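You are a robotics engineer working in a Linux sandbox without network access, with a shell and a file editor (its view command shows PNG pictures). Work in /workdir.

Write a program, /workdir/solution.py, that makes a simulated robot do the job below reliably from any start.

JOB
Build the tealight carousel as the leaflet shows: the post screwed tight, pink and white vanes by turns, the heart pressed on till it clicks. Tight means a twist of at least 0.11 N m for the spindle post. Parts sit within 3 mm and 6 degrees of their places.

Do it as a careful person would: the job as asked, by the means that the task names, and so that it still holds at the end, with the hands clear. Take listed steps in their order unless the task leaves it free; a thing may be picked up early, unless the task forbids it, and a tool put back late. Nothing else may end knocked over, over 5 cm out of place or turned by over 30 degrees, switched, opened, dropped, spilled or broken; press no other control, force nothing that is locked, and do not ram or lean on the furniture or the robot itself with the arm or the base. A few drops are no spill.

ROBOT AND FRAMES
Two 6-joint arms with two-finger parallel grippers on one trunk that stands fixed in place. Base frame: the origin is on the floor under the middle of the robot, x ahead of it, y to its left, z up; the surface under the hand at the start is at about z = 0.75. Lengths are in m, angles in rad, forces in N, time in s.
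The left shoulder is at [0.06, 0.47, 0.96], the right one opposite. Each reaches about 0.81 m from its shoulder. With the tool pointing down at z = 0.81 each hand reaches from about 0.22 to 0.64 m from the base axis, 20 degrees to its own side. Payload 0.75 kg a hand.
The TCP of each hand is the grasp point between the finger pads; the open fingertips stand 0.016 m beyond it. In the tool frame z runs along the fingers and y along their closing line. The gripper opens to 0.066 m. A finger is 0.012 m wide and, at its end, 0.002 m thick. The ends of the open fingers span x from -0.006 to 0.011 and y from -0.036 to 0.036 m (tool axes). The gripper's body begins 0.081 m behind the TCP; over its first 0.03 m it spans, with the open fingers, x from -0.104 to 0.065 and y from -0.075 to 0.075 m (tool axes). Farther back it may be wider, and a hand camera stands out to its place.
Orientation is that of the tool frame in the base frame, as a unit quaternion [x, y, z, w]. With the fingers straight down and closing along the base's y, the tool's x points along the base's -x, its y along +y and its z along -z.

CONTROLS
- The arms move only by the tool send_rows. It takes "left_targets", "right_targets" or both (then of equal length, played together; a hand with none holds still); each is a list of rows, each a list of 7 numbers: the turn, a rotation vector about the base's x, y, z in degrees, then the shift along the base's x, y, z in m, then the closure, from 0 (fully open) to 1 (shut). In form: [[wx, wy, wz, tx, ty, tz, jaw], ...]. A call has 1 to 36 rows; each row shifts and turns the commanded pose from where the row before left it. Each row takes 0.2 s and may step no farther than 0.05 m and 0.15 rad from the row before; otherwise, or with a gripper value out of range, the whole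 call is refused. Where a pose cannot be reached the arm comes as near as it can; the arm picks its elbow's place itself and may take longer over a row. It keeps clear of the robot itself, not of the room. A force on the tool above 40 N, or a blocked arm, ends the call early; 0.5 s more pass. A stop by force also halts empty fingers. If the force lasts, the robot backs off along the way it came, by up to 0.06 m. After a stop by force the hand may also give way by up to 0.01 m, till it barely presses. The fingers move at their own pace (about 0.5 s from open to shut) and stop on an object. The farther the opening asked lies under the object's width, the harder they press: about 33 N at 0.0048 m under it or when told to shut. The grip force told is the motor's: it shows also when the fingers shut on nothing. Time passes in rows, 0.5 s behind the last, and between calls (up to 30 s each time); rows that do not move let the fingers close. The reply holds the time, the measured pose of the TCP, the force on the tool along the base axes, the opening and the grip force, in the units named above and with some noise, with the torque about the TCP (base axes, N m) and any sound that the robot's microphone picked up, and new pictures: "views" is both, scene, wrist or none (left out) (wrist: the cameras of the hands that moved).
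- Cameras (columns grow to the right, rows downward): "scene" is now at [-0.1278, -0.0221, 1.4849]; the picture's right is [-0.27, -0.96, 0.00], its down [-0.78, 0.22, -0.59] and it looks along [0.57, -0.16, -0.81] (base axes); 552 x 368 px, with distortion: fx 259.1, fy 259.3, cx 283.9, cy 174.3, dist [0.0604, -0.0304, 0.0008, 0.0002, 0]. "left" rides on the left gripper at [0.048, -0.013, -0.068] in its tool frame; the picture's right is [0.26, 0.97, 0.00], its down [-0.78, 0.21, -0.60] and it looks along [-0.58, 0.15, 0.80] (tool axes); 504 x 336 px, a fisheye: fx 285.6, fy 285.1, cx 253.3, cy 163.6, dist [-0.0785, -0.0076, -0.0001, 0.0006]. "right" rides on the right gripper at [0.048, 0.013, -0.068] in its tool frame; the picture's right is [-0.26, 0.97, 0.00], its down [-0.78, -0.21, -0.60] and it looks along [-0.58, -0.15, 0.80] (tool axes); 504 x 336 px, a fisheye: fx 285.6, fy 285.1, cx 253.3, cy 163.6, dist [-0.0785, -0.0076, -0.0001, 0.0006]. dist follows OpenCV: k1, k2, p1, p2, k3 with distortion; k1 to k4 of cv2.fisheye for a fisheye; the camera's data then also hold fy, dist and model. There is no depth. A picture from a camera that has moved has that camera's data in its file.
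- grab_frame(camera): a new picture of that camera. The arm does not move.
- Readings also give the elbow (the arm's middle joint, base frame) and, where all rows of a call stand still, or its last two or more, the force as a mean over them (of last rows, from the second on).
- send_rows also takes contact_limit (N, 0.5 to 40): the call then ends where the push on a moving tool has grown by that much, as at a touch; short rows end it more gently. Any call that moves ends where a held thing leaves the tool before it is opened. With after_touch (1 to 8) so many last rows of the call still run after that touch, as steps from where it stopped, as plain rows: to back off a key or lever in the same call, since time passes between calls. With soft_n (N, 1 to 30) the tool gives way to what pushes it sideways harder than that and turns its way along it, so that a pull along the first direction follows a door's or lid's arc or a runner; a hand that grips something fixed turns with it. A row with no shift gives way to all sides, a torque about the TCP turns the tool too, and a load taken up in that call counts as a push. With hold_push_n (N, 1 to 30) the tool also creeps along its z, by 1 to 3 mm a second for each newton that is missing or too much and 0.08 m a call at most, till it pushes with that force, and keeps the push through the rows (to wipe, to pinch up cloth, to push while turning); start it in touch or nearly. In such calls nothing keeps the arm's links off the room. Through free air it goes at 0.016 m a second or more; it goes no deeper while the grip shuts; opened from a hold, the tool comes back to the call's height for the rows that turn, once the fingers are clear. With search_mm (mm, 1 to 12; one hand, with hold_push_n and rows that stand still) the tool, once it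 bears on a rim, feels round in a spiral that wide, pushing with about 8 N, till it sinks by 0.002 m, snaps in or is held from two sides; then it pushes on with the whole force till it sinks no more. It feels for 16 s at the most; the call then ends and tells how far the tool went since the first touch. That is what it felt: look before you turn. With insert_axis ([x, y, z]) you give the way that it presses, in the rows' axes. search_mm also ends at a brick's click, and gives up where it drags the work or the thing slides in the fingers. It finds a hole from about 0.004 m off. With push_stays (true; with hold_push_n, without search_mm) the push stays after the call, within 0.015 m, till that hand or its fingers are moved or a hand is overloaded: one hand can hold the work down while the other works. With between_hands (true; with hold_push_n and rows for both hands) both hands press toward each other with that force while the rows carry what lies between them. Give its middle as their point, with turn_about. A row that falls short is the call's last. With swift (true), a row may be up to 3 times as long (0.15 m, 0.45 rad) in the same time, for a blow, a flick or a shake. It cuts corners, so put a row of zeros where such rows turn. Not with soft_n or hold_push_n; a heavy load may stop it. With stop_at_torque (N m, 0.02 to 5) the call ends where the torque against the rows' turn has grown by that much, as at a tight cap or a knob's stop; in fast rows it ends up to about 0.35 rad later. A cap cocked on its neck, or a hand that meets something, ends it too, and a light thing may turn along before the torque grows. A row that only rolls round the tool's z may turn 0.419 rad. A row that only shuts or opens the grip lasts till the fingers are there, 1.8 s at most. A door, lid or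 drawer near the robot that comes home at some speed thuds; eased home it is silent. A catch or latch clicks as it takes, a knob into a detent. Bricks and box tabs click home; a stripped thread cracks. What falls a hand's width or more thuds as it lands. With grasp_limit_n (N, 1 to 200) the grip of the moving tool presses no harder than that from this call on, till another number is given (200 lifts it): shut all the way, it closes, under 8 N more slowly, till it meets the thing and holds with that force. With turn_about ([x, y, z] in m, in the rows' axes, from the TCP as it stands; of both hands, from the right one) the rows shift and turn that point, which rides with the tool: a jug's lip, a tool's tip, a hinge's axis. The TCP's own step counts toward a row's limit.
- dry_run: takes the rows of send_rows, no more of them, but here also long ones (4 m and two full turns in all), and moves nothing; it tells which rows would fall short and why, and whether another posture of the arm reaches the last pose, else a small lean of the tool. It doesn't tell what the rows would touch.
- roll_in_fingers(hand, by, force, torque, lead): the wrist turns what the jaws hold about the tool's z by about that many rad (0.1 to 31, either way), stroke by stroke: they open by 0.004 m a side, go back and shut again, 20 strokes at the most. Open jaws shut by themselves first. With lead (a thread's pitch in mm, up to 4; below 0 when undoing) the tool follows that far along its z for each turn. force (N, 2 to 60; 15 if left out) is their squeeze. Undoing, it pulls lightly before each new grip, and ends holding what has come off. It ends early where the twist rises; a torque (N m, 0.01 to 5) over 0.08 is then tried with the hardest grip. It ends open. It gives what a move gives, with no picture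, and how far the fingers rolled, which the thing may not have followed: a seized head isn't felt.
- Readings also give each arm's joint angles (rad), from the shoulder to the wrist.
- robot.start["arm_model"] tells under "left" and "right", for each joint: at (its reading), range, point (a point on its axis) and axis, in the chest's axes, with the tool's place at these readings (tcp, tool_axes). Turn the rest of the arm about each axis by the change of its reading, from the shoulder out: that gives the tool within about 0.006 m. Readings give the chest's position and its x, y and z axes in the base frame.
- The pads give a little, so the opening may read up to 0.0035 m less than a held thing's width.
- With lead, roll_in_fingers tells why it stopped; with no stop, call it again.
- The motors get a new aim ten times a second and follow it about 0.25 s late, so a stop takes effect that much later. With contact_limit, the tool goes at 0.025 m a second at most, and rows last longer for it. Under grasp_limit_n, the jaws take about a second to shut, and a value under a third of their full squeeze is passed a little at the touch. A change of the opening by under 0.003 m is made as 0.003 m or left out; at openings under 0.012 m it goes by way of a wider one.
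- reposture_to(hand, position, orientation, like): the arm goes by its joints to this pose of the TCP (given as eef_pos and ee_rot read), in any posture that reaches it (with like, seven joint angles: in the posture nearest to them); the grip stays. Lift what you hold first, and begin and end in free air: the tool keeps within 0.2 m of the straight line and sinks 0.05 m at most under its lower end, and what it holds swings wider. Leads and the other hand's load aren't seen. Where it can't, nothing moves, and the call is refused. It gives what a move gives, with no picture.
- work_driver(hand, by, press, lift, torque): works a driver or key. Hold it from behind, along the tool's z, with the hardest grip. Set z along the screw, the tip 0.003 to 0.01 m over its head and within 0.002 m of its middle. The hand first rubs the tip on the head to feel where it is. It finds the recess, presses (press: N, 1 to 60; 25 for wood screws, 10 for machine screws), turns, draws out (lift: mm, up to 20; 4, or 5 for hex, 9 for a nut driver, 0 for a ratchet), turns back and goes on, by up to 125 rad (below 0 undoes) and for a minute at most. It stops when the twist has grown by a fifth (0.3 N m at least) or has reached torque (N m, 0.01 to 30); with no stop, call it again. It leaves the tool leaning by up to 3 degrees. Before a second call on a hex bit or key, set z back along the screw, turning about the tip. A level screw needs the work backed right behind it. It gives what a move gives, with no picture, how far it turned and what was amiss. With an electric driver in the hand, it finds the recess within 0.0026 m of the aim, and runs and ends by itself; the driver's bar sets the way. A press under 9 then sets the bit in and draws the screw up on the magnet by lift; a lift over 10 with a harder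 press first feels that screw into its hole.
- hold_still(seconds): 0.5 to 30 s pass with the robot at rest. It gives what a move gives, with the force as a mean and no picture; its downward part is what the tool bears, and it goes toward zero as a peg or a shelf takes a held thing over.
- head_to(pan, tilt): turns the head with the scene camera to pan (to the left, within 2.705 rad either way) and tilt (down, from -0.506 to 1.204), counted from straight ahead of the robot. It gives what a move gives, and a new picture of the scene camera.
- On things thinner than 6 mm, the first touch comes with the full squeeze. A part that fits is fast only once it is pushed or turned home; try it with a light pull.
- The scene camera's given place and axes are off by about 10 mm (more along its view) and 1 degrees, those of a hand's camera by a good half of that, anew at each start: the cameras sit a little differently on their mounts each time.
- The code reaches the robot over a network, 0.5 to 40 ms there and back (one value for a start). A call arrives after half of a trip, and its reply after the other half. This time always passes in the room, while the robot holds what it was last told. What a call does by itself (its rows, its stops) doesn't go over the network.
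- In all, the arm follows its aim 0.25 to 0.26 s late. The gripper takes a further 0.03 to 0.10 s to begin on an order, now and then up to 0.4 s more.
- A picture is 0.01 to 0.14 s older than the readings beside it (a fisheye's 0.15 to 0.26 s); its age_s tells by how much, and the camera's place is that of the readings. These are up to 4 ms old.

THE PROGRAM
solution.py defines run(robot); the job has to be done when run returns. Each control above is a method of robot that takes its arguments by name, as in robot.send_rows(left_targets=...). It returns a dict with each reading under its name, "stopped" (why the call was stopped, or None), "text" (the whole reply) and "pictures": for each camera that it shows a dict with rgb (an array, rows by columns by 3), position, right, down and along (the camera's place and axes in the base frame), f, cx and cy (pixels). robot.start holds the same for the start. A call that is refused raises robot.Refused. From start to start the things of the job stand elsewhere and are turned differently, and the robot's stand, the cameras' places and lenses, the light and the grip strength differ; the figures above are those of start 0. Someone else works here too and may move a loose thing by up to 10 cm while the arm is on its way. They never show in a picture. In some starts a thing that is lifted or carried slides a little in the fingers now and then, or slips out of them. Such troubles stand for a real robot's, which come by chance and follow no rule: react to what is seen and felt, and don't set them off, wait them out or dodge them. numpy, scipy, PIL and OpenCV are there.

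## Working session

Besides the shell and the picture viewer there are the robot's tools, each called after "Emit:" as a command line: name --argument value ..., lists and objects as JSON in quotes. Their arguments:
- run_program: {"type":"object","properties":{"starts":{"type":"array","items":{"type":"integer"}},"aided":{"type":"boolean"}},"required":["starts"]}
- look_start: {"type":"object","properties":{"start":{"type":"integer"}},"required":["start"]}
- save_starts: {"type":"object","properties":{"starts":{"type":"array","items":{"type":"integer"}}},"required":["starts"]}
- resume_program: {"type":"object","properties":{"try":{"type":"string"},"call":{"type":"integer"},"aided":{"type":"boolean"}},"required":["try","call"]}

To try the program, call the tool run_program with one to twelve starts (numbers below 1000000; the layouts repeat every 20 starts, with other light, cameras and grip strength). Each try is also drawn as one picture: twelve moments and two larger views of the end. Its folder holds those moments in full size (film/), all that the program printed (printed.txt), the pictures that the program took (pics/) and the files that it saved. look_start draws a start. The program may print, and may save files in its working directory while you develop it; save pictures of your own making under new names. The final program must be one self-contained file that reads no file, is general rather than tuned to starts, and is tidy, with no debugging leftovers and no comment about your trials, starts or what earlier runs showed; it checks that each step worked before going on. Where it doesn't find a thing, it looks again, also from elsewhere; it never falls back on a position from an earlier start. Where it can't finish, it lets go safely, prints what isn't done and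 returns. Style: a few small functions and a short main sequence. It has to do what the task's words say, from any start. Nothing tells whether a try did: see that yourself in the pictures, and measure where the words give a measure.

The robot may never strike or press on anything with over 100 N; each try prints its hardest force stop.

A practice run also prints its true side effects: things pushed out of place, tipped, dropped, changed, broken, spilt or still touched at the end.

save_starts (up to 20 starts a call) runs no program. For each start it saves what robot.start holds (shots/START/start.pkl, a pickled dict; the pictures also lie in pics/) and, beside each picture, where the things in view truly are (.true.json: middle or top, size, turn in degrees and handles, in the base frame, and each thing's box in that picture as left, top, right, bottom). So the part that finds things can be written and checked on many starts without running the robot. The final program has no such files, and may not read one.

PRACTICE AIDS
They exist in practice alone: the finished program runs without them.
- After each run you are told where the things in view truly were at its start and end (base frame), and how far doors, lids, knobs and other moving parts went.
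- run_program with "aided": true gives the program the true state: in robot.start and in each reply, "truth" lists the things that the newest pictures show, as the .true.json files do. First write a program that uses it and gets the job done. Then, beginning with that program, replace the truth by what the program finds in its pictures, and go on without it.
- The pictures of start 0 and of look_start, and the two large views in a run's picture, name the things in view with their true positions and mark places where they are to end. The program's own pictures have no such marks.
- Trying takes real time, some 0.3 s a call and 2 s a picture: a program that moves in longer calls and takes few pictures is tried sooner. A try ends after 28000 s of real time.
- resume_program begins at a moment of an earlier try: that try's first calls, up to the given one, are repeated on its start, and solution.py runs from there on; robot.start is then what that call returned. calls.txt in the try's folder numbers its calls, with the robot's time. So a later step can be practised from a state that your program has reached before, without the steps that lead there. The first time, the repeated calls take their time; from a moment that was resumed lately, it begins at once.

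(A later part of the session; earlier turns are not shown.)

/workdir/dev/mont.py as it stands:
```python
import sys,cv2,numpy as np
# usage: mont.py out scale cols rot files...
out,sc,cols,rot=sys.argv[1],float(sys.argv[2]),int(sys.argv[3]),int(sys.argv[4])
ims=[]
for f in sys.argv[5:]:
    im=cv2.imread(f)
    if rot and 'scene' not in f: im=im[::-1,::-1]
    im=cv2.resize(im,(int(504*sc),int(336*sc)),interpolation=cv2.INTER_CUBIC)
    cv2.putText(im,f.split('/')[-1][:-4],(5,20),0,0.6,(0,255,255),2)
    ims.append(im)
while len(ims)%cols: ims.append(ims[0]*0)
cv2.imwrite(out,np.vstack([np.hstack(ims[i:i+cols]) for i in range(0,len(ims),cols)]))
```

View /workdir/v/a.png

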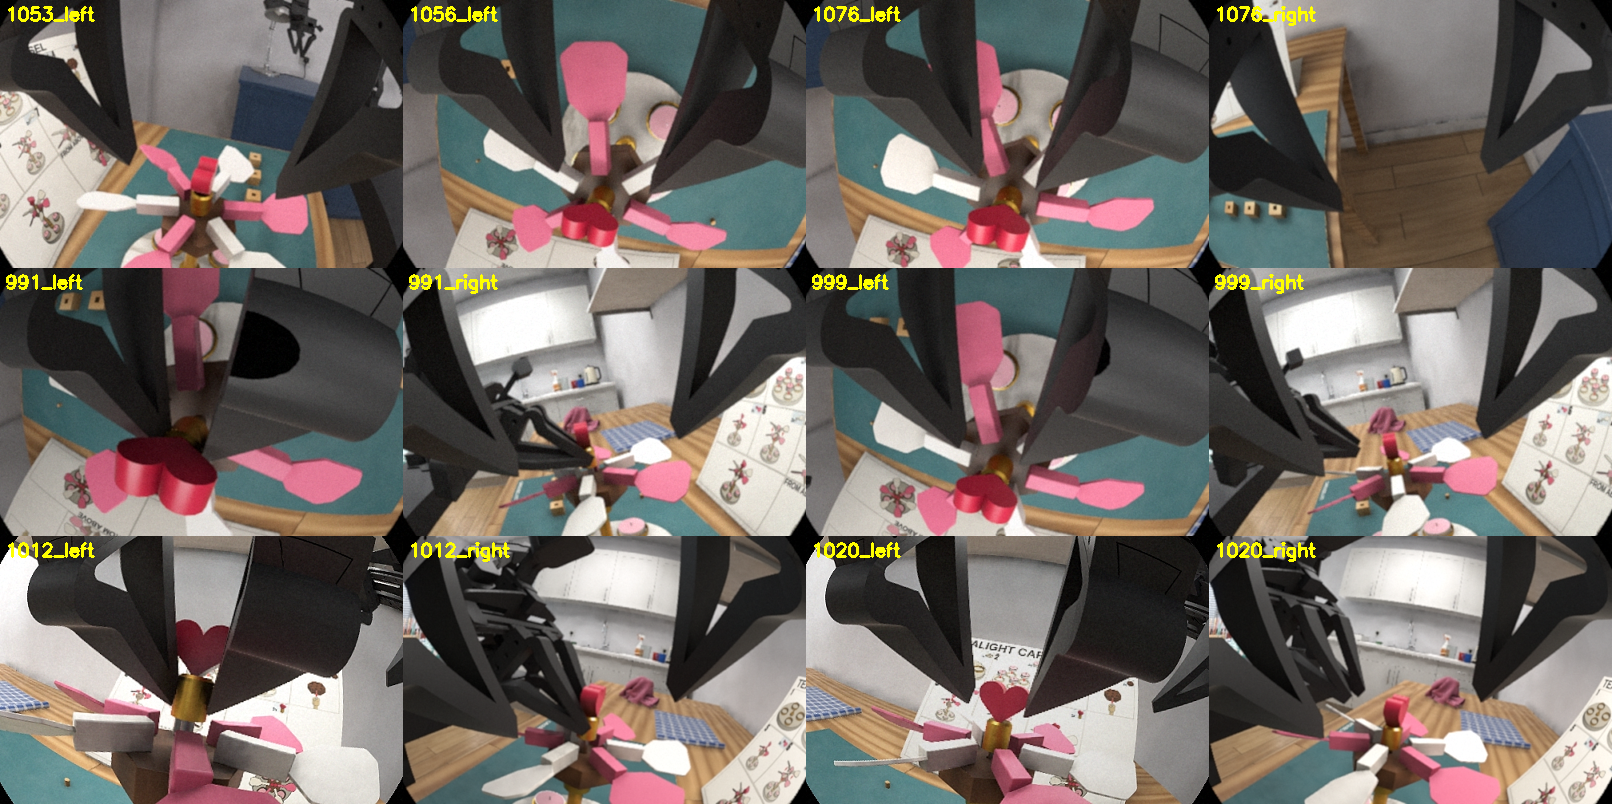

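Emit:
run_program --starts '[114,121,122,123,124,125,127,128,129,130,131,132]'

```text
start 114: the program ran to its end; ended at 2258 s after 1071 calls; force stops 6, the hardest at 40 N; side effects: none; picture: runs/047_start114/film.png
truly, at the start (base frame, m): pink tealight middle [0.35, 0.12, 0.77], turned -90.0 degrees; pink tealight middle [0.29, 0.08, 0.767], turned -172.0 degrees; pink tealight middle [0.292, -0.074, 0.768], turned 50.0 degrees; pink tealight middle [0.381, -0.145, 0.77], turned 83.0 degrees; rotor hub middle [0.636, -0.33, 0.768], turned -70.0 degrees; pink vane middle [0.479, -0.131, 0.77], turned 1.0 degrees; white vane middle [0.515, 0.137, 0.77], turned 73.0 degrees; pink vane middle [0.456, 0.217, 0.78], turned 0.0 degrees; white vane middle [0.507, -0.249, 0.766], turned -24.0 degrees; pink vane middle [0.477, -0.337, 0.766], turned 93.0 degrees; white vane middle [0.554, 0.295, 0.77], turned -23.0 degrees; spindle post middle [0.58, 0.135, 0.828], turned -90.0 degrees; heart finial middle [0.624, -0.156, 0.767], turned -35.0 degrees; carousel plinth middle [0.49, -0.015, 0.775], turned -90.0 degrees; carousel kit board middle [0.47, -0.015, 0.764], turned -90.0 degrees
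truly, at the end (base frame, m): pink tealight middle [0.529, 0.023, 0.786], turned -125.0 degrees; pink tealight middle [0.529, -0.053, 0.786], turned 113.0 degrees; pink tealight middle [0.453, 0.023, 0.786], turned 111.0 degrees; pink tealight middle [0.453, -0.053, 0.786], turned 58.0 degrees; rotor hub middle [0.491, -0.015, 0.887], turned 68.0 degrees; pink vane middle [0.526, -0.06, 0.896], turned -52.0 degrees; white vane middle [0.47, -0.068, 0.895], turned -112.0 degrees; pink vane middle [0.434, -0.023, 0.895], turned -172.0 degrees; white vane middle [0.547, -0.007, 0.897], turned 8.0 degrees; pink vane middle [0.512, 0.038, 0.897], turned 68.0 degrees; white vane middle [0.456, 0.03, 0.896], turned 128.0 degrees; spindle post middle [0.491, -0.015, 0.849], turned -107.0 degrees; heart finial middle [0.491, -0.015, 0.923], turned 91.0 degrees
Trouble with a white vane in the hub: the left arm was stopped in row 3 (left hand): the force on the tool passed its limit at 40 N (the readings are from after the stop); the commanded pose is now the measured one
Trouble with a white vane in the hub: the left arm was stopped in row 9 (left hand): the force on the tool passed its limit at 40 N (the readings are from after the stop); the commanded pose is now the measured one
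Trouble with a white vane in the hub: the left arm was stopped in row 3 (left hand): the force on the tool passed its limit at 40 N (the readings are from after the stop); the commanded pose is now the measured one
Trouble with a white vane in the hub: the left arm was stopped in row 5 (left hand): the force on the tool passed its limit at 40 N (the readings are from after the stop); the commanded pose is now the measured one
Trouble with a white vane in the hub: the left arm was stopped in row 4 (left hand): the force on the tool passed its limit at 40 N (the readings are from after the stop); the commanded pose is now the measured one
Trouble with a white vane in the hub: the left arm was stopped in row 3 (left hand): the force on the tool passed its limit at 40 N (the readings are from after the stop); the commanded pose is now the measured one
The carousel is built.

start 121: the program ran to its end; ended at 2219 s after 1072 calls; force stops 1, the hardest at 40 N; side effects: none; picture: runs/047_start121/film.png
truly, at the start (base frame, m): pink tealight middle [0.353, 0.184, 0.77], turned -138.0 degrees; pink tealight middle [0.387, 0.061, 0.77], turned -32.0 degrees; pink tealight middle [0.375, -0.016, 0.77], turned 121.0 degrees; pink tealight middle [0.335, -0.115, 0.766], turned -76.0 degrees; rotor hub middle [0.394, -0.226, 0.768], turned -92.0 degrees; pink vane middle [0.54, -0.14, 0.77], turned 167.0 degrees; white vane middle [0.508, 0.171, 0.77], turned -157.0 degrees; pink vane middle [0.539, 0.346, 0.77], turned 68.0 degrees; white vane middle [0.506, -0.197, 0.78], turned 0.0 degrees; pink vane middle [0.528, -0.288, 0.766], turned -132.0 degrees; white vane middle [0.431, 0.377, 0.77], turned -156.0 degrees; spindle post middle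 [0.63, 0.185, 0.828], turned -90.0 degrees; heart finial middle [0.665, -0.281, 0.767], turned 36.0 degrees; carousel kit board middle [0.52, 0.035, 0.764], turned -90.0 degrees; carousel plinth middle [0.54, 0.035, 0.775], turned -90.0 degrees
truly, at the end (base frame, m): pink tealight middle [0.578, 0.074, 0.786], turned -40.0 degrees; pink tealight middle [0.501, 0.074, 0.786], turned 127.0 degrees; pink tealight middle [0.502, -0.003, 0.786], turned -3.0 degrees; rotor hub middle [0.54, 0.036, 0.887], turned -34.0 degrees; pink vane middle [0.587, 0.005, 0.897], turned -33.0 degrees; white vane middle [0.591, 0.062, 0.896], turned 26.0 degrees; pink vane middle [0.543, 0.093, 0.895], turned 86.0 degrees; white vane middle [0.536, -0.021, 0.897], turned -93.0 degrees; pink vane middle [0.488, 0.011, 0.896], turned -153.0 degrees; white vane middle [0.492, 0.068, 0.895], turned 147.0 degrees; spindle post middle [0.54, 0.036, 0.849], turned -109.0 degrees; heart finial middle [0.54, 0.036, 0.923], turned 86.0 degrees
Trouble with a pink vane in the hub: the right arm was stopped in row 1 (right hand): the force on the tool passed its limit at 40 N (the readings are from after the stop); the commanded pose is now the measured one
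The carousel is built.

start 122: the program ran to its end; ended at 2044 s after 946 calls; force stops 0; side effects: none; picture: runs/047_start122/film.png
truly, at the start (base frame, m): pink tealight middle [0.386, 0.167, 0.77], turned 127.0 degrees; pink tealight middle [0.321, 0.097, 0.77], turned 47.0 degrees; pink tealight middle [0.308, -0.006, 0.77], turned -117.0 degrees; pink tealight middle [0.334, -0.153, 0.77], turned 81.0 degrees; rotor hub middle [0.646, -0.256, 0.767], turned 55.0 degrees; pink vane middle [0.448, -0.106, 0.77], turned 151.0 degrees; white vane middle [0.478, 0.155, 0.77], turned 169.0 degrees; pink vane middle [0.417, 0.296, 0.769], turned -169.0 degrees; white vane middle [0.456, -0.197, 0.78], turned 0.0 degrees; pink vane middle [0.524, -0.292, 0.77], turned -119.0 degrees; white vane middle [0.554, 0.342, 0.77], turned -139.0 degrees; spindle post middle [0.58, 0.185, 0.828], turned -90.0 degrees; heart finial middle [0.328, -0.07, 0.767], turned -169.0 degrees; carousel kit board middle [0.47, 0.035, 0.764], turned -90.0 degrees; carousel plinth middle [0.49, 0.035, 0.775], turned -90.0 degrees
truly, at the end (base frame, m): pink tealight middle [0.527, 0.075, 0.786], turned -171.0 degrees; pink tealight middle [0.451, 0.074, 0.786], turned 57.0 degrees; pink tealight middle [0.452, -0.001, 0.786], turned -109.0 degrees; pink tealight middle [0.528, -0.001, 0.786], turned 104.0 degrees; rotor hub middle [0.49, 0.037, 0.887], turned -39.0 degrees; pink vane middle [0.436, 0.016, 0.895], turned -159.0 degrees; white vane middle [0.48, -0.02, 0.895], turned -99.0 degrees; pink vane middle [0.534, 0.001, 0.896], turned -39.0 degrees; white vane middle [0.543, 0.057, 0.897], turned 21.0 degrees; pink vane middle [0.498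, 0.093, 0.897], turned 81.0 degrees; white vane middle [0.445, 0.073, 0.896], turned 141.0 degrees; spindle post middle [0.49, 0.037, 0.849], turned -98.0 degrees; heart finial middle [0.49, 0.037, 0.923], turned 92.0 degrees
Trouble with a pink vane in the hub: the pink vane is not where it should be
The carousel is built.

start 123: the program ran to its end; ended at 2327 s after 1125 calls; force stops 0; side effects: none; picture: runs/047_start123/film.png
truly, at the start (base frame, m): pink tealight middle [0.357, 0.12, 0.77], turned 18.0 degrees; pink tealight middle [0.402, 0.058, 0.77], turned 22.0 degrees; pink tealight middle [0.341, -0.093, 0.768], turned 79.0 degrees; pink tealight middle [0.351, -0.152, 0.77], turned -109.0 degrees; rotor hub middle [0.605, -0.346, 0.768], turned -105.0 degrees; pink vane middle [0.573, -0.143, 0.77], turned -33.0 degrees; white vane middle [0.552, 0.143, 0.77], turned -26.0 degrees; pink vane middle [0.513, 0.235, 0.77], turned -36.0 degrees; white vane middle [0.506, -0.247, 0.78], turned 0.0 degrees; pink vane middle [0.488, -0.367, 0.77], turned -168.0 degrees; white vane middle [0.603, 0.29, 0.77], turned -94.0 degrees; spindle post middle [0.63, 0.135, 0.828], turned -90.0 degrees; heart finial middle [0.428, -0.183, 0.767], turned 176.0 degrees; carousel kit board middle [0.52, -0.015, 0.764], turned -90.0 degrees; carousel plinth middle [0.54, -0.015, 0.775], turned -90.0 degrees
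truly, at the end (base frame, m): pink tealight middle [0.579, -0.054, 0.786], turned 0.0 degrees; pink tealight middle [0.503, -0.052, 0.786], turned -42.0 degrees; pink tealight middle [0.58, 0.022, 0.786], turned 169.0 degrees; pink tealight middle [0.504, 0.024, 0.786], turned -73.0 degrees; rotor hub middle [0.541, -0.016, 0.887], turned 72.0 degrees; pink vane middle [0.579, -0.058, 0.896], turned -48.0 degrees; white vane middle [0.597, -0.004, 0.897], turned 11.0 degrees; pink vane middle [0.485, -0.027, 0.895], turned -169.0 degrees; white vane middle [0.503, 0.027, 0.896], turned 131.0 degrees; pink vane middle [0.559, 0.038, 0.897], turned 71.0 degrees; white vane middle [0.523, -0.07, 0.895], turned -108.0 degrees; spindle post middle [0.541, -0.015, 0.849], turned -122.0 degrees; heart finial middle [0.541, -0.015, 0.923], turned 89.0 degrees
Trouble with a tealight in its ring: the tealight does not sit in its ring
The carousel is built.

start 124: the program ran to its end; ended at 1887 s after 841 calls; force stops 0; side effects: none; picture: runs/047_start124/film.png
truly, at the start (base frame, m): pink tealight middle [0.334, 0.235, 0.77], turned -172.0 degrees; pink tealight middle [0.333, 0.152, 0.77], turned -169.0 degrees; pink tealight middle [0.309, 0.037, 0.77], turned 23.0 degrees; pink tealight middle [0.313, -0.032, 0.77], turned -48.0 degrees; rotor hub middle [0.557, -0.218, 0.768], turned -90.0 degrees; pink vane middle [0.493, -0.063, 0.77], turned 37.0 degrees; white vane middle [0.511, 0.235, 0.77], turned -158.0 degrees; pink vane middle [0.459, 0.323, 0.775], turned 164.0 degrees; white vane middle [0.456, -0.147, 0.78], turned 0.0 degrees; pink vane middle [0.375, -0.248, 0.766], turned 55.0 degrees; white vane middle [0.574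, 0.337, 0.77], turned -75.0 degrees; spindle post middle [0.58, 0.235, 0.828], turned -90.0 degrees; heart finial middle [0.353, -0.128, 0.767], turned -156.0 degrees; carousel plinth middle [0.49, 0.085, 0.775], turned -90.0 degrees; carousel kit board middle [0.47, 0.085, 0.764], turned -90.0 degrees; carousel leaflet middle [0.76, 0.144, 0.883], turned -90.0 degrees
truly, at the end (base frame, m): pink tealight middle [0.527, 0.047, 0.786], turned -114.0 degrees; pink tealight middle [0.452, 0.124, 0.786], turned -152.0 degrees; pink tealight middle [0.452, 0.048, 0.786], turned 40.0 degrees; pink tealight middle [0.528, 0.123, 0.786], turned -5.0 degrees; rotor hub middle [0.489, 0.085, 0.887], turned 17.0 degrees; pink vane middle [0.531, 0.046, 0.897], turned -43.0 degrees; white vane middle [0.544, 0.102, 0.897], turned 17.0 degrees; pink vane middle [0.435, 0.069, 0.895], turned -163.0 degrees; white vane middle [0.448, 0.125, 0.895], turned 137.0 degrees; pink vane middle [0.502, 0.141, 0.896], turned 77.0 degrees; white vane middle [0.476, 0.03, 0.896], turned -103.0 degrees; spindle post middle [0.49, 0.085, 0.849], turned -119.0 degrees; heart finial middle [0.49, 0.085, 0.923], turned 89.0 degrees
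The carousel is built.

start 125: the program ran to its end; ended at 2014 s after 914 calls; force stops 0; side effects: none; picture: runs/047_start125/film.png
truly, at the start (base frame, m): pink tealight middle [0.339, 0.154, 0.77], turned 87.0 degrees; pink tealight middle [0.35, 0.08, 0.77], turned -90.0 degrees; pink tealight middle [0.317, 0.015, 0.77], turned -30.0 degrees; pink tealight middle [0.309, -0.126, 0.77], turned -156.0 degrees; rotor hub middle [0.57, -0.294, 0.768], turned -153.0 degrees; pink vane middle [0.537, -0.124, 0.77], turned -5.0 degrees; white vane middle [0.437, 0.179, 0.77], turned 8.0 degrees; pink vane middle [0.456, 0.267, 0.78], turned 0.0 degrees; white vane middle [0.456, -0.197, 0.78], turned 0.0 degrees; pink vane middle [0.375, -0.263, 0.77], turned -112.0 degrees; white vane middle [0.557, 0.322, 0.77], turned -165.0 degrees; spindle post middle [0.58, 0.185, 0.828], turned -90.0 degrees; heart finial middle [0.467, -0.107, 0.767], turned -94.0 degrees; carousel plinth middle [0.49, 0.035, 0.775], turned -90.0 degrees; carousel kit board middle [0.47, 0.035, 0.764], turned -90.0 degrees; carousel leaflet middle [0.761, 0.005, 0.883], turned -91.0 degrees
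truly, at the end (base frame, m): pink tealight middle [0.528, 0.073, 0.786], turned 145.0 degrees; pink tealight middle [0.452, -0.002, 0.786], turned -102.0 degrees; pink tealight middle [0.453, 0.073, 0.786], turned -30.0 degrees; pink tealight middle [0.528, -0.003, 0.786], turned -122.0 degrees; rotor hub middle [0.49, 0.036, 0.887], turned 80.0 degrees; pink vane middle [0.533, -0.001, 0.897], turned -40.0 degrees; white vane middle [0.446, 0.073, 0.895], turned 140.0 degrees; pink vane middle [0.436, 0.016, 0.895], turned -160.0 degrees; white vane middle [0.543, 0.055, 0.897], turned 20.0 degrees; pink vane middle [0.5, 0.092, 0.896], turned 80.0 degrees; white vane middle [0.48, -0.021, 0.896], turned -100.0 degrees; spindle post middle [0.49, 0.035, 0.849], turned -101.0 degrees; heart finial middle [0.49, 0.035, 0.923], turned 90.0 degrees
The carousel is built.

start 127: the program ran to its end; ended at 2014 s after 957 calls; force stops 0; side effects: none; picture: runs/047_start127/film.png
truly, at the start (base frame, m): pink tealight middle [0.418, 0.132, 0.77], turned -114.0 degrees; pink tealight middle [0.416, 0.004, 0.77], turned -76.0 degrees; pink tealight middle [0.394, -0.097, 0.77], turned 113.0 degrees; pink tealight middle [0.415, -0.176, 0.77], turned -60.0 degrees; rotor hub middle [0.64, -0.189, 0.768], turned -146.0 degrees; pink vane middle [0.506, -0.185, 0.78], turned 0.0 degrees; white vane middle [0.501, 0.108, 0.77], turned -173.0 degrees; pink vane middle [0.506, 0.217, 0.78], turned 0.0 degrees; white vane middle [0.506, -0.247, 0.78], turned 0.0 degrees; pink vane middle [0.546, -0.368, 0.764], turned -114.0 degrees; white vane middle [0.555, 0.342, 0.764], turned 117.0 degrees; spindle post middle [0.63, 0.135, 0.828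], turned -90.0 degrees; heart finial middle [0.425, -0.264, 0.767], turned 114.0 degrees; carousel kit board middle [0.52, -0.015, 0.764], turned -90.0 degrees; carousel plinth middle [0.54, -0.015, 0.775], turned -90.0 degrees
truly, at the end (base frame, m): pink tealight middle [0.579, 0.023, 0.786], turned 180.0 degrees; pink tealight middle [0.502, -0.053, 0.786], turned -90.0 degrees; pink tealight middle [0.503, 0.024, 0.786], turned 129.0 degrees; pink tealight middle [0.578, -0.053, 0.786], turned 22.0 degrees; rotor hub middle [0.54, -0.015, 0.887], turned 132.0 degrees; pink vane middle [0.578, -0.057, 0.896], turned -48.0 degrees; white vane middle [0.522, -0.069, 0.895], turned -108.0 degrees; pink vane middle [0.559, 0.039, 0.897], turned 72.0 degrees; white vane middle [0.596, -0.003, 0.897], turned 12.0 degrees; pink vane middle [0.484, -0.026, 0.895], turned -169.0 degrees; white vane middle [0.503, 0.028, 0.896], turned 131.0 degrees; spindle post middle [0.541, -0.015, 0.849], turned -103.0 degrees; heart finial middle [0.541, -0.015, 0.923], turned 93.0 degrees
The carousel is built.

start 128: the program ran to its end; ended at 2059 s after 980 calls; force stops 0; side effects: none; picture: runs/047_start128/film.png
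truly, at the start (base frame, m): pink tealight middle [0.411, 0.025, 0.77], turned -55.0 degrees; pink tealight middle [0.337, 0.002, 0.767], turned 177.0 degrees; pink tealight middle [0.334, -0.085, 0.766], turned -61.0 degrees; pink tealight middle [0.377, -0.198, 0.77], turned -168.0 degrees; rotor hub middle [0.696, -0.372, 0.767], turned -113.0 degrees; pink vane middle [0.506, -0.235, 0.78], turned 0.0 degrees; white vane middle [0.549, 0.126, 0.77], turned -35.0 degrees; pink vane middle [0.567, 0.192, 0.77], turned -172.0 degrees; white vane middle [0.582, -0.306, 0.766], turned -95.0 degrees; pink vane middle [0.458, -0.389, 0.766], turned -161.0 degrees; white vane middle [0.565, 0.299, 0.763], turned 32.0 degrees; spindle post middle [0.63, 0.085, 0.828], turned -90.0 degrees; heart finial middle [0.563, -0.186, 0.767], turned 84.0 degrees; carousel kit board middle [0.52, -0.065, 0.764], turned -90.0 degrees; carousel plinth middle [0.54, -0.065, 0.775], turned -90.0 degrees
truly, at the end (base frame, m): pink tealight middle [0.504, -0.102, 0.786], turned -77.0 degrees; pink tealight middle [0.504, -0.026, 0.786], turned 115.0 degrees; pink tealight middle [0.579, -0.102, 0.786], turned -161.0 degrees; pink tealight middle [0.58, -0.026, 0.786], turned 109.0 degrees; rotor hub middle [0.541, -0.064, 0.887], turned -146.0 degrees; pink vane middle [0.545, -0.121, 0.896], turned -85.0 degrees; white vane middle [0.592, -0.089, 0.897], turned -26.0 degrees; pink vane middle [0.49, -0.039, 0.895], turned 154.0 degrees; white vane middle [0.537, -0.007, 0.896], turned 94.0 degrees; pink vane middle [0.588, -0.031, 0.897], turned 34.0 degrees; white vane middle [0.494, -0.096, 0.895], turned -146.0 degrees; spindle post middle [0.541, -0.064, 0.849], turned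 -120.0 degrees; heart finial middle [0.541, -0.064, 0.923], turned 90.0 degrees
The carousel is built.

start 129: the program ran to its end; ended at 2340 s after 1030 calls; force stops 0; side effects: none; picture: runs/047_start129/film.png
truly, at the start (base frame, m): pink tealight middle [0.368, 0.193, 0.77], turned -169.0 degrees; pink tealight middle [0.35, 0.13, 0.77], turned -90.0 degrees; pink tealight middle [0.338, 0.013, 0.77], turned 79.0 degrees; pink tealight middle [0.317, -0.067, 0.77], turned -89.0 degrees; rotor hub middle [0.544, -0.065, 0.768], turned -9.0 degrees; pink vane middle [0.456, -0.085, 0.78], turned 0.0 degrees; white vane middle [0.456, 0.255, 0.78], turned 0.0 degrees; pink vane middle [0.455, 0.333, 0.766], turned -43.0 degrees; white vane middle [0.456, -0.147, 0.78], turned 0.0 degrees; pink vane middle [0.404, -0.219, 0.775], turned -34.0 degrees; white vane middle [0.483, 0.48, 0.761], turned -32.0 degrees; spindle post middle [0.58, 0.235, 0.828], turned -90.0 degrees; heart finial middle [0.599, -0.249, 0.767], turned 25.0 degrees; carousel kit board middle [0.47, 0.085, 0.764], turned -90.0 degrees; carousel plinth middle [0.49, 0.085, 0.775], turned -90.0 degrees
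truly, at the end (base frame, m): pink tealight middle [0.529, 0.124, 0.786], turned -172.0 degrees; pink tealight middle [0.452, 0.048, 0.786], turned -54.0 degrees; pink tealight middle [0.452, 0.123, 0.786], turned 91.0 degrees; pink tealight middle [0.528, 0.048, 0.786], turned -56.0 degrees; rotor hub middle [0.49, 0.085, 0.887], turned -166.0 degrees; pink vane middle [0.434, 0.072, 0.895], turned -166.0 degrees; white vane middle [0.545, 0.099, 0.897], turned 14.0 degrees; pink vane middle [0.529, 0.044, 0.897], turned -46.0 degrees; white vane middle [0.474, 0.031, 0.896], turned -105.0 degrees; pink vane middle [0.506, 0.14, 0.896], turned 74.0 degrees; white vane middle [0.451, 0.127, 0.895], turned 134.0 degrees; spindle post middle [0.49, 0.085, 0.849], turned -123.0 degrees; heart finial middle [0.49, 0.085, 0.923], turned 85.0 degrees
Trouble with a tealight in its ring: the tealight is not where it should be
Trouble with a white vane in the hub: the fingers missed the white vane
The carousel is built.

start 130: the program ran to its end; ended at 1944 s after 907 calls; force stops 0; side effects: none; picture: runs/047_start130/film.png
truly, at the start (base frame, m): pink tealight middle [0.349, 0.154, 0.77], turned -52.0 degrees; pink tealight middle [0.35, 0.08, 0.77], turned -90.0 degrees; pink tealight middle [0.356, -0.038, 0.77], turned -54.0 degrees; pink tealight middle [0.321, -0.147, 0.77], turned 171.0 degrees; rotor hub middle [0.576, -0.125, 0.768], turned -57.0 degrees; pink vane middle [0.456, -0.135, 0.78], turned 0.0 degrees; white vane middle [0.456, 0.205, 0.78], turned 0.0 degrees; pink vane middle [0.456, 0.267, 0.78], turned 0.0 degrees; white vane middle [0.446, -0.287, 0.77], turned -114.0 degrees; pink vane middle [0.549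, -0.321, 0.77], turned 162.0 degrees; white vane middle [0.508, 0.35, 0.77], turned 74.0 degrees; spindle post middle [0.58, 0.185, 0.828], turned -90.0 degrees; heart finial middle [0.622, -0.197, 0.767], turned -69.0 degrees; carousel plinth middle [0.49, 0.035, 0.775], turned -90.0 degrees; carousel kit board middle [0.47, 0.035, 0.764], turned -90.0 degrees
truly, at the end (base frame, m): pink tealight middle [0.527, 0.076, 0.786], turned 9.0 degrees; pink tealight middle [0.451, 0.0, 0.786], turned -102.0 degrees; pink tealight middle [0.451, 0.076, 0.786], turned -37.0 degrees; pink tealight middle [0.527, 0.001, 0.786], turned -169.0 degrees; rotor hub middle [0.489, 0.039, 0.887], turned 41.0 degrees; pink vane middle [0.532, 0.077, 0.896], turned 41.0 degrees; white vane middle [0.478, 0.095, 0.895], turned 101.0 degrees; pink vane middle [0.5, -0.017, 0.897], turned -79.0 degrees; white vane middle [0.446, 0.002, 0.896], turned -139.0 degrees; pink vane middle [0.435, 0.057, 0.895], turned 161.0 degrees; white vane middle [0.543, 0.02, 0.897], turned -19.0 degrees; spindle post middle [0.489, 0.038, 0.849], turned -93.0 degrees; heart finial middle [0.489, 0.038, 0.923], turned 89.0 degrees
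The carousel is built.

start 131: the program ran to its end; ended at 2463 s after 1158 calls; force stops 0; side effects: none; picture: runs/047_start131/film.png
truly, at the start (base frame, m): pink tealight middle [0.287, 0.051, 0.767], turned 155.0 degrees; pink tealight middle [0.35, 0.03, 0.77], turned -90.0 degrees; pink tealight middle [0.313, -0.038, 0.77], turned 101.0 degrees; pink tealight middle [0.334, -0.222, 0.77], turned 84.0 degrees; rotor hub middle [0.552, -0.179, 0.768], turned -40.0 degrees; pink vane middle [0.427, -0.131, 0.77], turned 19.0 degrees; white vane middle [0.465, 0.125, 0.77], turned -149.0 degrees; pink vane middle [0.456, 0.217, 0.78], turned 0.0 degrees; white vane middle [0.421, -0.266, 0.778], turned -26.0 degrees; pink vane middle [0.395, -0.359, 0.77], turned 42.0 degrees; white vane middle [0.4, 0.306, 0.77], turned 179.0 degrees; spindle post middle [0.58, 0.135, 0.828], turned -90.0 degrees; heart finial middle [0.528, -0.287, 0.767], turned 28.0 degrees; carousel kit board middle [0.47, -0.015, 0.764], turned -90.0 degrees; carousel plinth middle [0.49, -0.015, 0.775], turned -90.0 degrees
truly, at the end (base frame, m): pink tealight middle [0.528, -0.053, 0.786], turned 56.0 degrees; pink tealight middle [0.451, 0.023, 0.786], turned -100.0 degrees; pink tealight middle [0.452, -0.053, 0.786], turned 79.0 degrees; pink tealight middle [0.528, 0.023, 0.786], turned -12.0 degrees; rotor hub middle [0.49, -0.015, 0.887], turned 19.0 degrees; pink vane middle [0.435, -0.034, 0.895], turned -161.0 degrees; white vane middle [0.543, 0.004, 0.897], turned 19.0 degrees; pink vane middle [0.5, 0.041, 0.897], turned 79.0 degrees; white vane middle [0.479, -0.071, 0.895], turned -101.0 degrees; pink vane middle [0.533, -0.052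, 0.896], turned -41.0 degrees; white vane middle [0.446, 0.022, 0.896], turned 139.0 degrees; spindle post middle [0.49, -0.015, 0.849], turned -117.0 degrees; heart finial middle [0.49, -0.015, 0.923], turned 93.0 degrees
Trouble with the hub on the spindle: the hub does not sit in its place
The carousel is built.

start 132: the program ran to its end; ended at 1937 s after 891 calls; force stops 0; side effects: none; picture: runs/047_start132/film.png
truly, at the start (base frame, m): pink tealight middle [0.336, 0.075, 0.77], turned 42.0 degrees; pink tealight middle [0.319, -0.02, 0.77], turned 57.0 degrees; pink tealight middle [0.294, -0.163, 0.769], turned 141.0 degrees; pink tealight middle [0.361, -0.254, 0.77], turned -69.0 degrees; rotor hub middle [0.552, -0.22, 0.768], turned 172.0 degrees; pink vane middle [0.456, -0.235, 0.78], turned 0.0 degrees; white vane middle [0.479, 0.078, 0.77], turned -81.0 degrees; pink vane middle [0.456, 0.167, 0.78], turned 0.0 degrees; white vane middle [0.502, -0.298, 0.77], turned -4.0 degrees; pink vane middle [0.444, -0.438, 0.764], turned -17.0 degrees; white vane middle [0.467, 0.257, 0.77], turned 66.0 degrees; spindle post middle [0.58, 0.085, 0.828], turned -90.0 degrees; heart finial middle [0.349, -0.35, 0.767], turned 167.0 degrees; carousel kit board middle [0.47, -0.065, 0.764], turned -90.0 degrees; carousel plinth middle [0.49, -0.065, 0.775], turned -90.0 degrees
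truly, at the end (base frame, m): pink tealight middle [0.455, -0.027, 0.786], turned 25.0 degrees; pink tealight middle [0.454, -0.103, 0.786], turned 29.0 degrees; pink tealight middle [0.53, -0.103, 0.786], turned 8.0 degrees; pink tealight middle [0.531, -0.027, 0.786], turned -134.0 degrees; rotor hub middle [0.493, -0.065, 0.887], turned 69.0 degrees; pink vane middle [0.436, -0.074, 0.895], turned -171.0 degrees; white vane middle [0.457, -0.021, 0.896], turned 129.0 degrees; pink vane middle [0.513, -0.012, 0.897], turned 69.0 degrees; white vane middle [0.549, -0.057, 0.897], turned 9.0 degrees; pink vane middle [0.528, -0.11, 0.896], turned -51.0 degrees; white vane middle [0.472, -0.119, 0.895], turned -111.0 degrees; spindle post middle [0.493, -0.065, 0.849], turned -125.0 degrees; heart finial middle [0.493, -0.065, 0.923], turned 92.0 degrees
The carousel is built.
```

```bash
cd /workdir; grep -v "send_rows$" runs/047_start114/calls.txt | cut -c1-150 | tr '\n' ';'; echo; grep -v "send_rows$" runs/047_start121/calls.txt | cut -c1-150 | tr '\n' ';'; echo; ls runs/047_start114/film;  ls runs/047_start114/pics/*t.png | xargs -n1 basename | sort -n | awk -F_ '$1>=800' | sed 's/_left.png/L/; s/_right.png/R/' | tr '\n' ' '; echo; ls runs/047_start121/pics/*t.png | xargs -n1 basename | sort -n | awk -F_ '$1>=500 && $1<850' | sed 's/_left.png/L/; s/_right.png/R/' | tr '\n' ' '
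```

```text
1 1.1 s head_to;102 219.7 s reposture_to;149 300.4 s reposture_to;230 424.3 s reposture_to;889 1882.8 s reposture_to;926 1954.7 s reposture_to;929 1959.0 s reposture_to;934 1965.0 s reposture_to;939 1971.5 s reposture_to;942 1974.4 s reposture_to;945 1977.1 s reposture_to;
1 1.2 s head_to;122 243.0 s reposture_to;529 1128.6 s reposture_to;643 1366.2 s reposture_to;1027 2143.1 s reposture_to;
00_0s.png
01_49s.png
02_125s.png
03_205s.png
04_324s.png
05_498s.png
06_823s.png
07_1019s.png
08_1257s.png
09_1551s.png
10_1909s.png
11_2258s.png
808L 810L 817L 819L 822L 825L 835L 837L 843L 845L 854L 857L 860L 866L 871L 871R 881L 881R 888L 888R 892R 895R 901R 903R 909R 911R 921L 925R 928R 936R 940L 940R 943L 943R 953L 953R 957L 957R 961L 964L 974L 976L 982L 984L 1014L 1016L 1018L 1020L 1022L 1024L 1027L 1029L 1031L 1035R 1037R 1039R 1041R 1043R 1045R 1047R 1049R 1051R 1061L 1070L 1073L 1076L 1083L 1088L 1088R 1090L 1090R 1093L 1093R 1098L 1098R 1102R 1105R 1111R 1115L 1115R 1118L 1118R 1126L 1126R 1134L 1134R 
505L 505R 514L 514R 518R 521R 533R 535R 541R 543R 546R 549R 560R 562R 568R 570R 573R 576R 591L 593L 595L 597L 599L 601L 603L 605L 607L 611R 613R 615R 617R 620R 622R 624R 626R 628R 632L 635L 643L 645L 653L 655L 658L 661L 667L 671L 671R 677L 677R 685L 685R 703L 703R 710L 710R 720L 724R 727R 735R 739L 739R 744L 744R 746L 746R 753L 753R 764R 773L 777R 780R 788R 793L 793R 796L 796R 803L 803R 810L 810R 814R 817R 825R 827R 833R 836R 845L 848L 
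```

```bash
cd /workdir; sed -n 918,950p runs/047_start114/calls.txt | awk '{printf "%s:%s:%s ", $1,$2,substr($4,1,3)}'; echo; sed -n 522,534p runs/047_start121/calls.txt | awk '{printf "%s:%s:%s ", $1,$2,substr($4,1,3)}'; rm -f v/*.png; P=runs/047_start114/pics; Q=runs/047_start121/pics; python dev/mont.py v/a.png 0.75 4 1 $P/961_left.png $P/964_left.png $P/974_left.png $P/976_left.png $P/982_left.png $P/984_left.png $P/1014_left.png $P/1061_left.png $Q/562_right.png $Q/568_right.png $Q/570_right.png $Q/573_right.png $Q/576_right.png $Q/620_right.png $Q/622_right.png $Q/624_right.png; for f in $P/982_left $P/984_left $Q/573_right $Q/576_right; do cut -c1-200 $f.json; echo; done
```

```text
918:1931.6:sen 919:1937.8:sen 920:1938.5:sen 921:1940.4:sen 922:1948.3:sen 923:1950.2:sen 924:1952.7:sen 925:1953.8:sen 926:1954.7:rep 927:1955.8:sen 928:1958.2:sen 929:1959.0:rep 930:1959.8:sen 931:1962.2:sen 932:1962.9:sen 933:1964.1:sen 934:1965.0:rep 935:1965.7:sen 936:1968.0:sen 937:1968.8:sen 938:1970.6:sen 939:1971.5:rep 940:1972.2:sen 941:1973.5:sen 942:1974.4:rep 943:1975.1:sen 944:1976.3:sen 945:1977.1:rep 946:1977.9:sen 947:1980.4:sen 948:1981.1:sen 949:1984.0:sen 950:1984.7:sen 
522:1119.3:sen 523:1121.6:sen 524:1123.0:sen 525:1124.3:sen 526:1125.8:sen 527:1127.2:sen 528:1127.9:sen 529:1128.6:rep 530:1129.3:sen 531:1131.9:sen 532:1136.6:sen 533:1137.5:sen 534:1140.9:sen {"position": [0.2614, 0.2351, 0.848], "right": [0.1218, 0.6112, 0.782], "down": [0.4101, -0.7485, 0.5211], "along": [0.9039, 0.2572, -0.3418], "f": 285.6, "cx": 253.3, "cy": 163.6, "fy": 285.1, "dist"

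{"position": [0.4528, 0.2191, 0.8716], "right": [-0.7321, -0.681, 0.0182], "down": [-0.3022, 0.3487, 0.8872], "along": [-0.6105, 0.644, -0.4611], "f": 285.6, "cx": 253.3, "cy": 163.6, "fy": 285.1, "di

{"position": [0.435, -0.2846, 0.9253], "right": [-0.8299, -0.5475, 0.1079], "down": [-0.5049, 0.819, 0.2728], "along": [-0.2377, 0.1719, -0.956], "f": 285.6, "cx": 253.3, "cy": 163.6, "fy": 285.1, "di

{"position": [0.4095, -0.3881, 0.8116], "right": [-0.7995, 0.1769, 0.5741], "down": [0.5749, -0.052, 0.8166], "along": [0.1743, 0.9828, -0.0601], "f": 285.6, "cx": 253.3, "cy": 163.6, "fy": 285.1, "di
```

View /workdir/v/a.png

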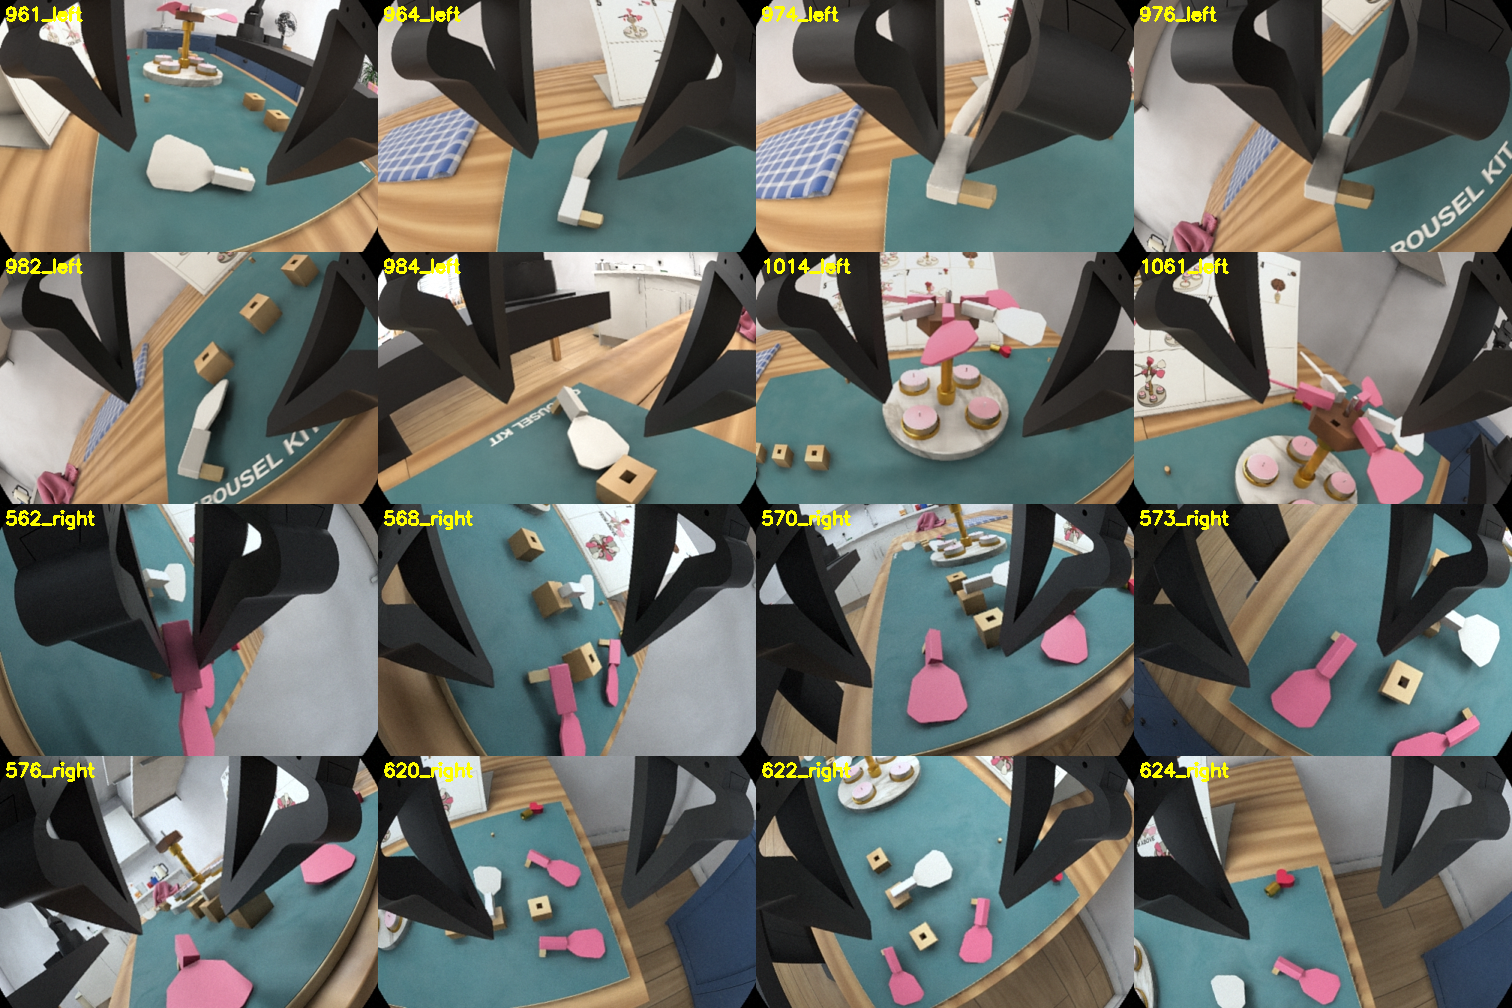

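```bash
cd /workdir; ls; cmp solution.py /tmp/solution_047.py && echo same; ls -dt runs/* 2>/dev/null | head; wc -l src/*.py
```

```text
d4
dev
final.py
pics
runs
shots
solution.py
src
start0
v
same
runs/047_start131
runs/047_start129
runs/047_start123
runs/047_start114
runs/047_start121
runs/047_start127
runs/047_start125
runs/047_start128
runs/047_start122
runs/047_start130
   97 src/a_geometry.py
  161 src/b_shapes.py
  166 src/c_vision.py
  286 src/d_arm.py
  210 src/e_parts.py
  160 src/f_cell.py
  103 src/g_plan.py
  337 src/h_skills.py
  234 src/i_steps.py
  114 src/j_main.py
 1868 total
```

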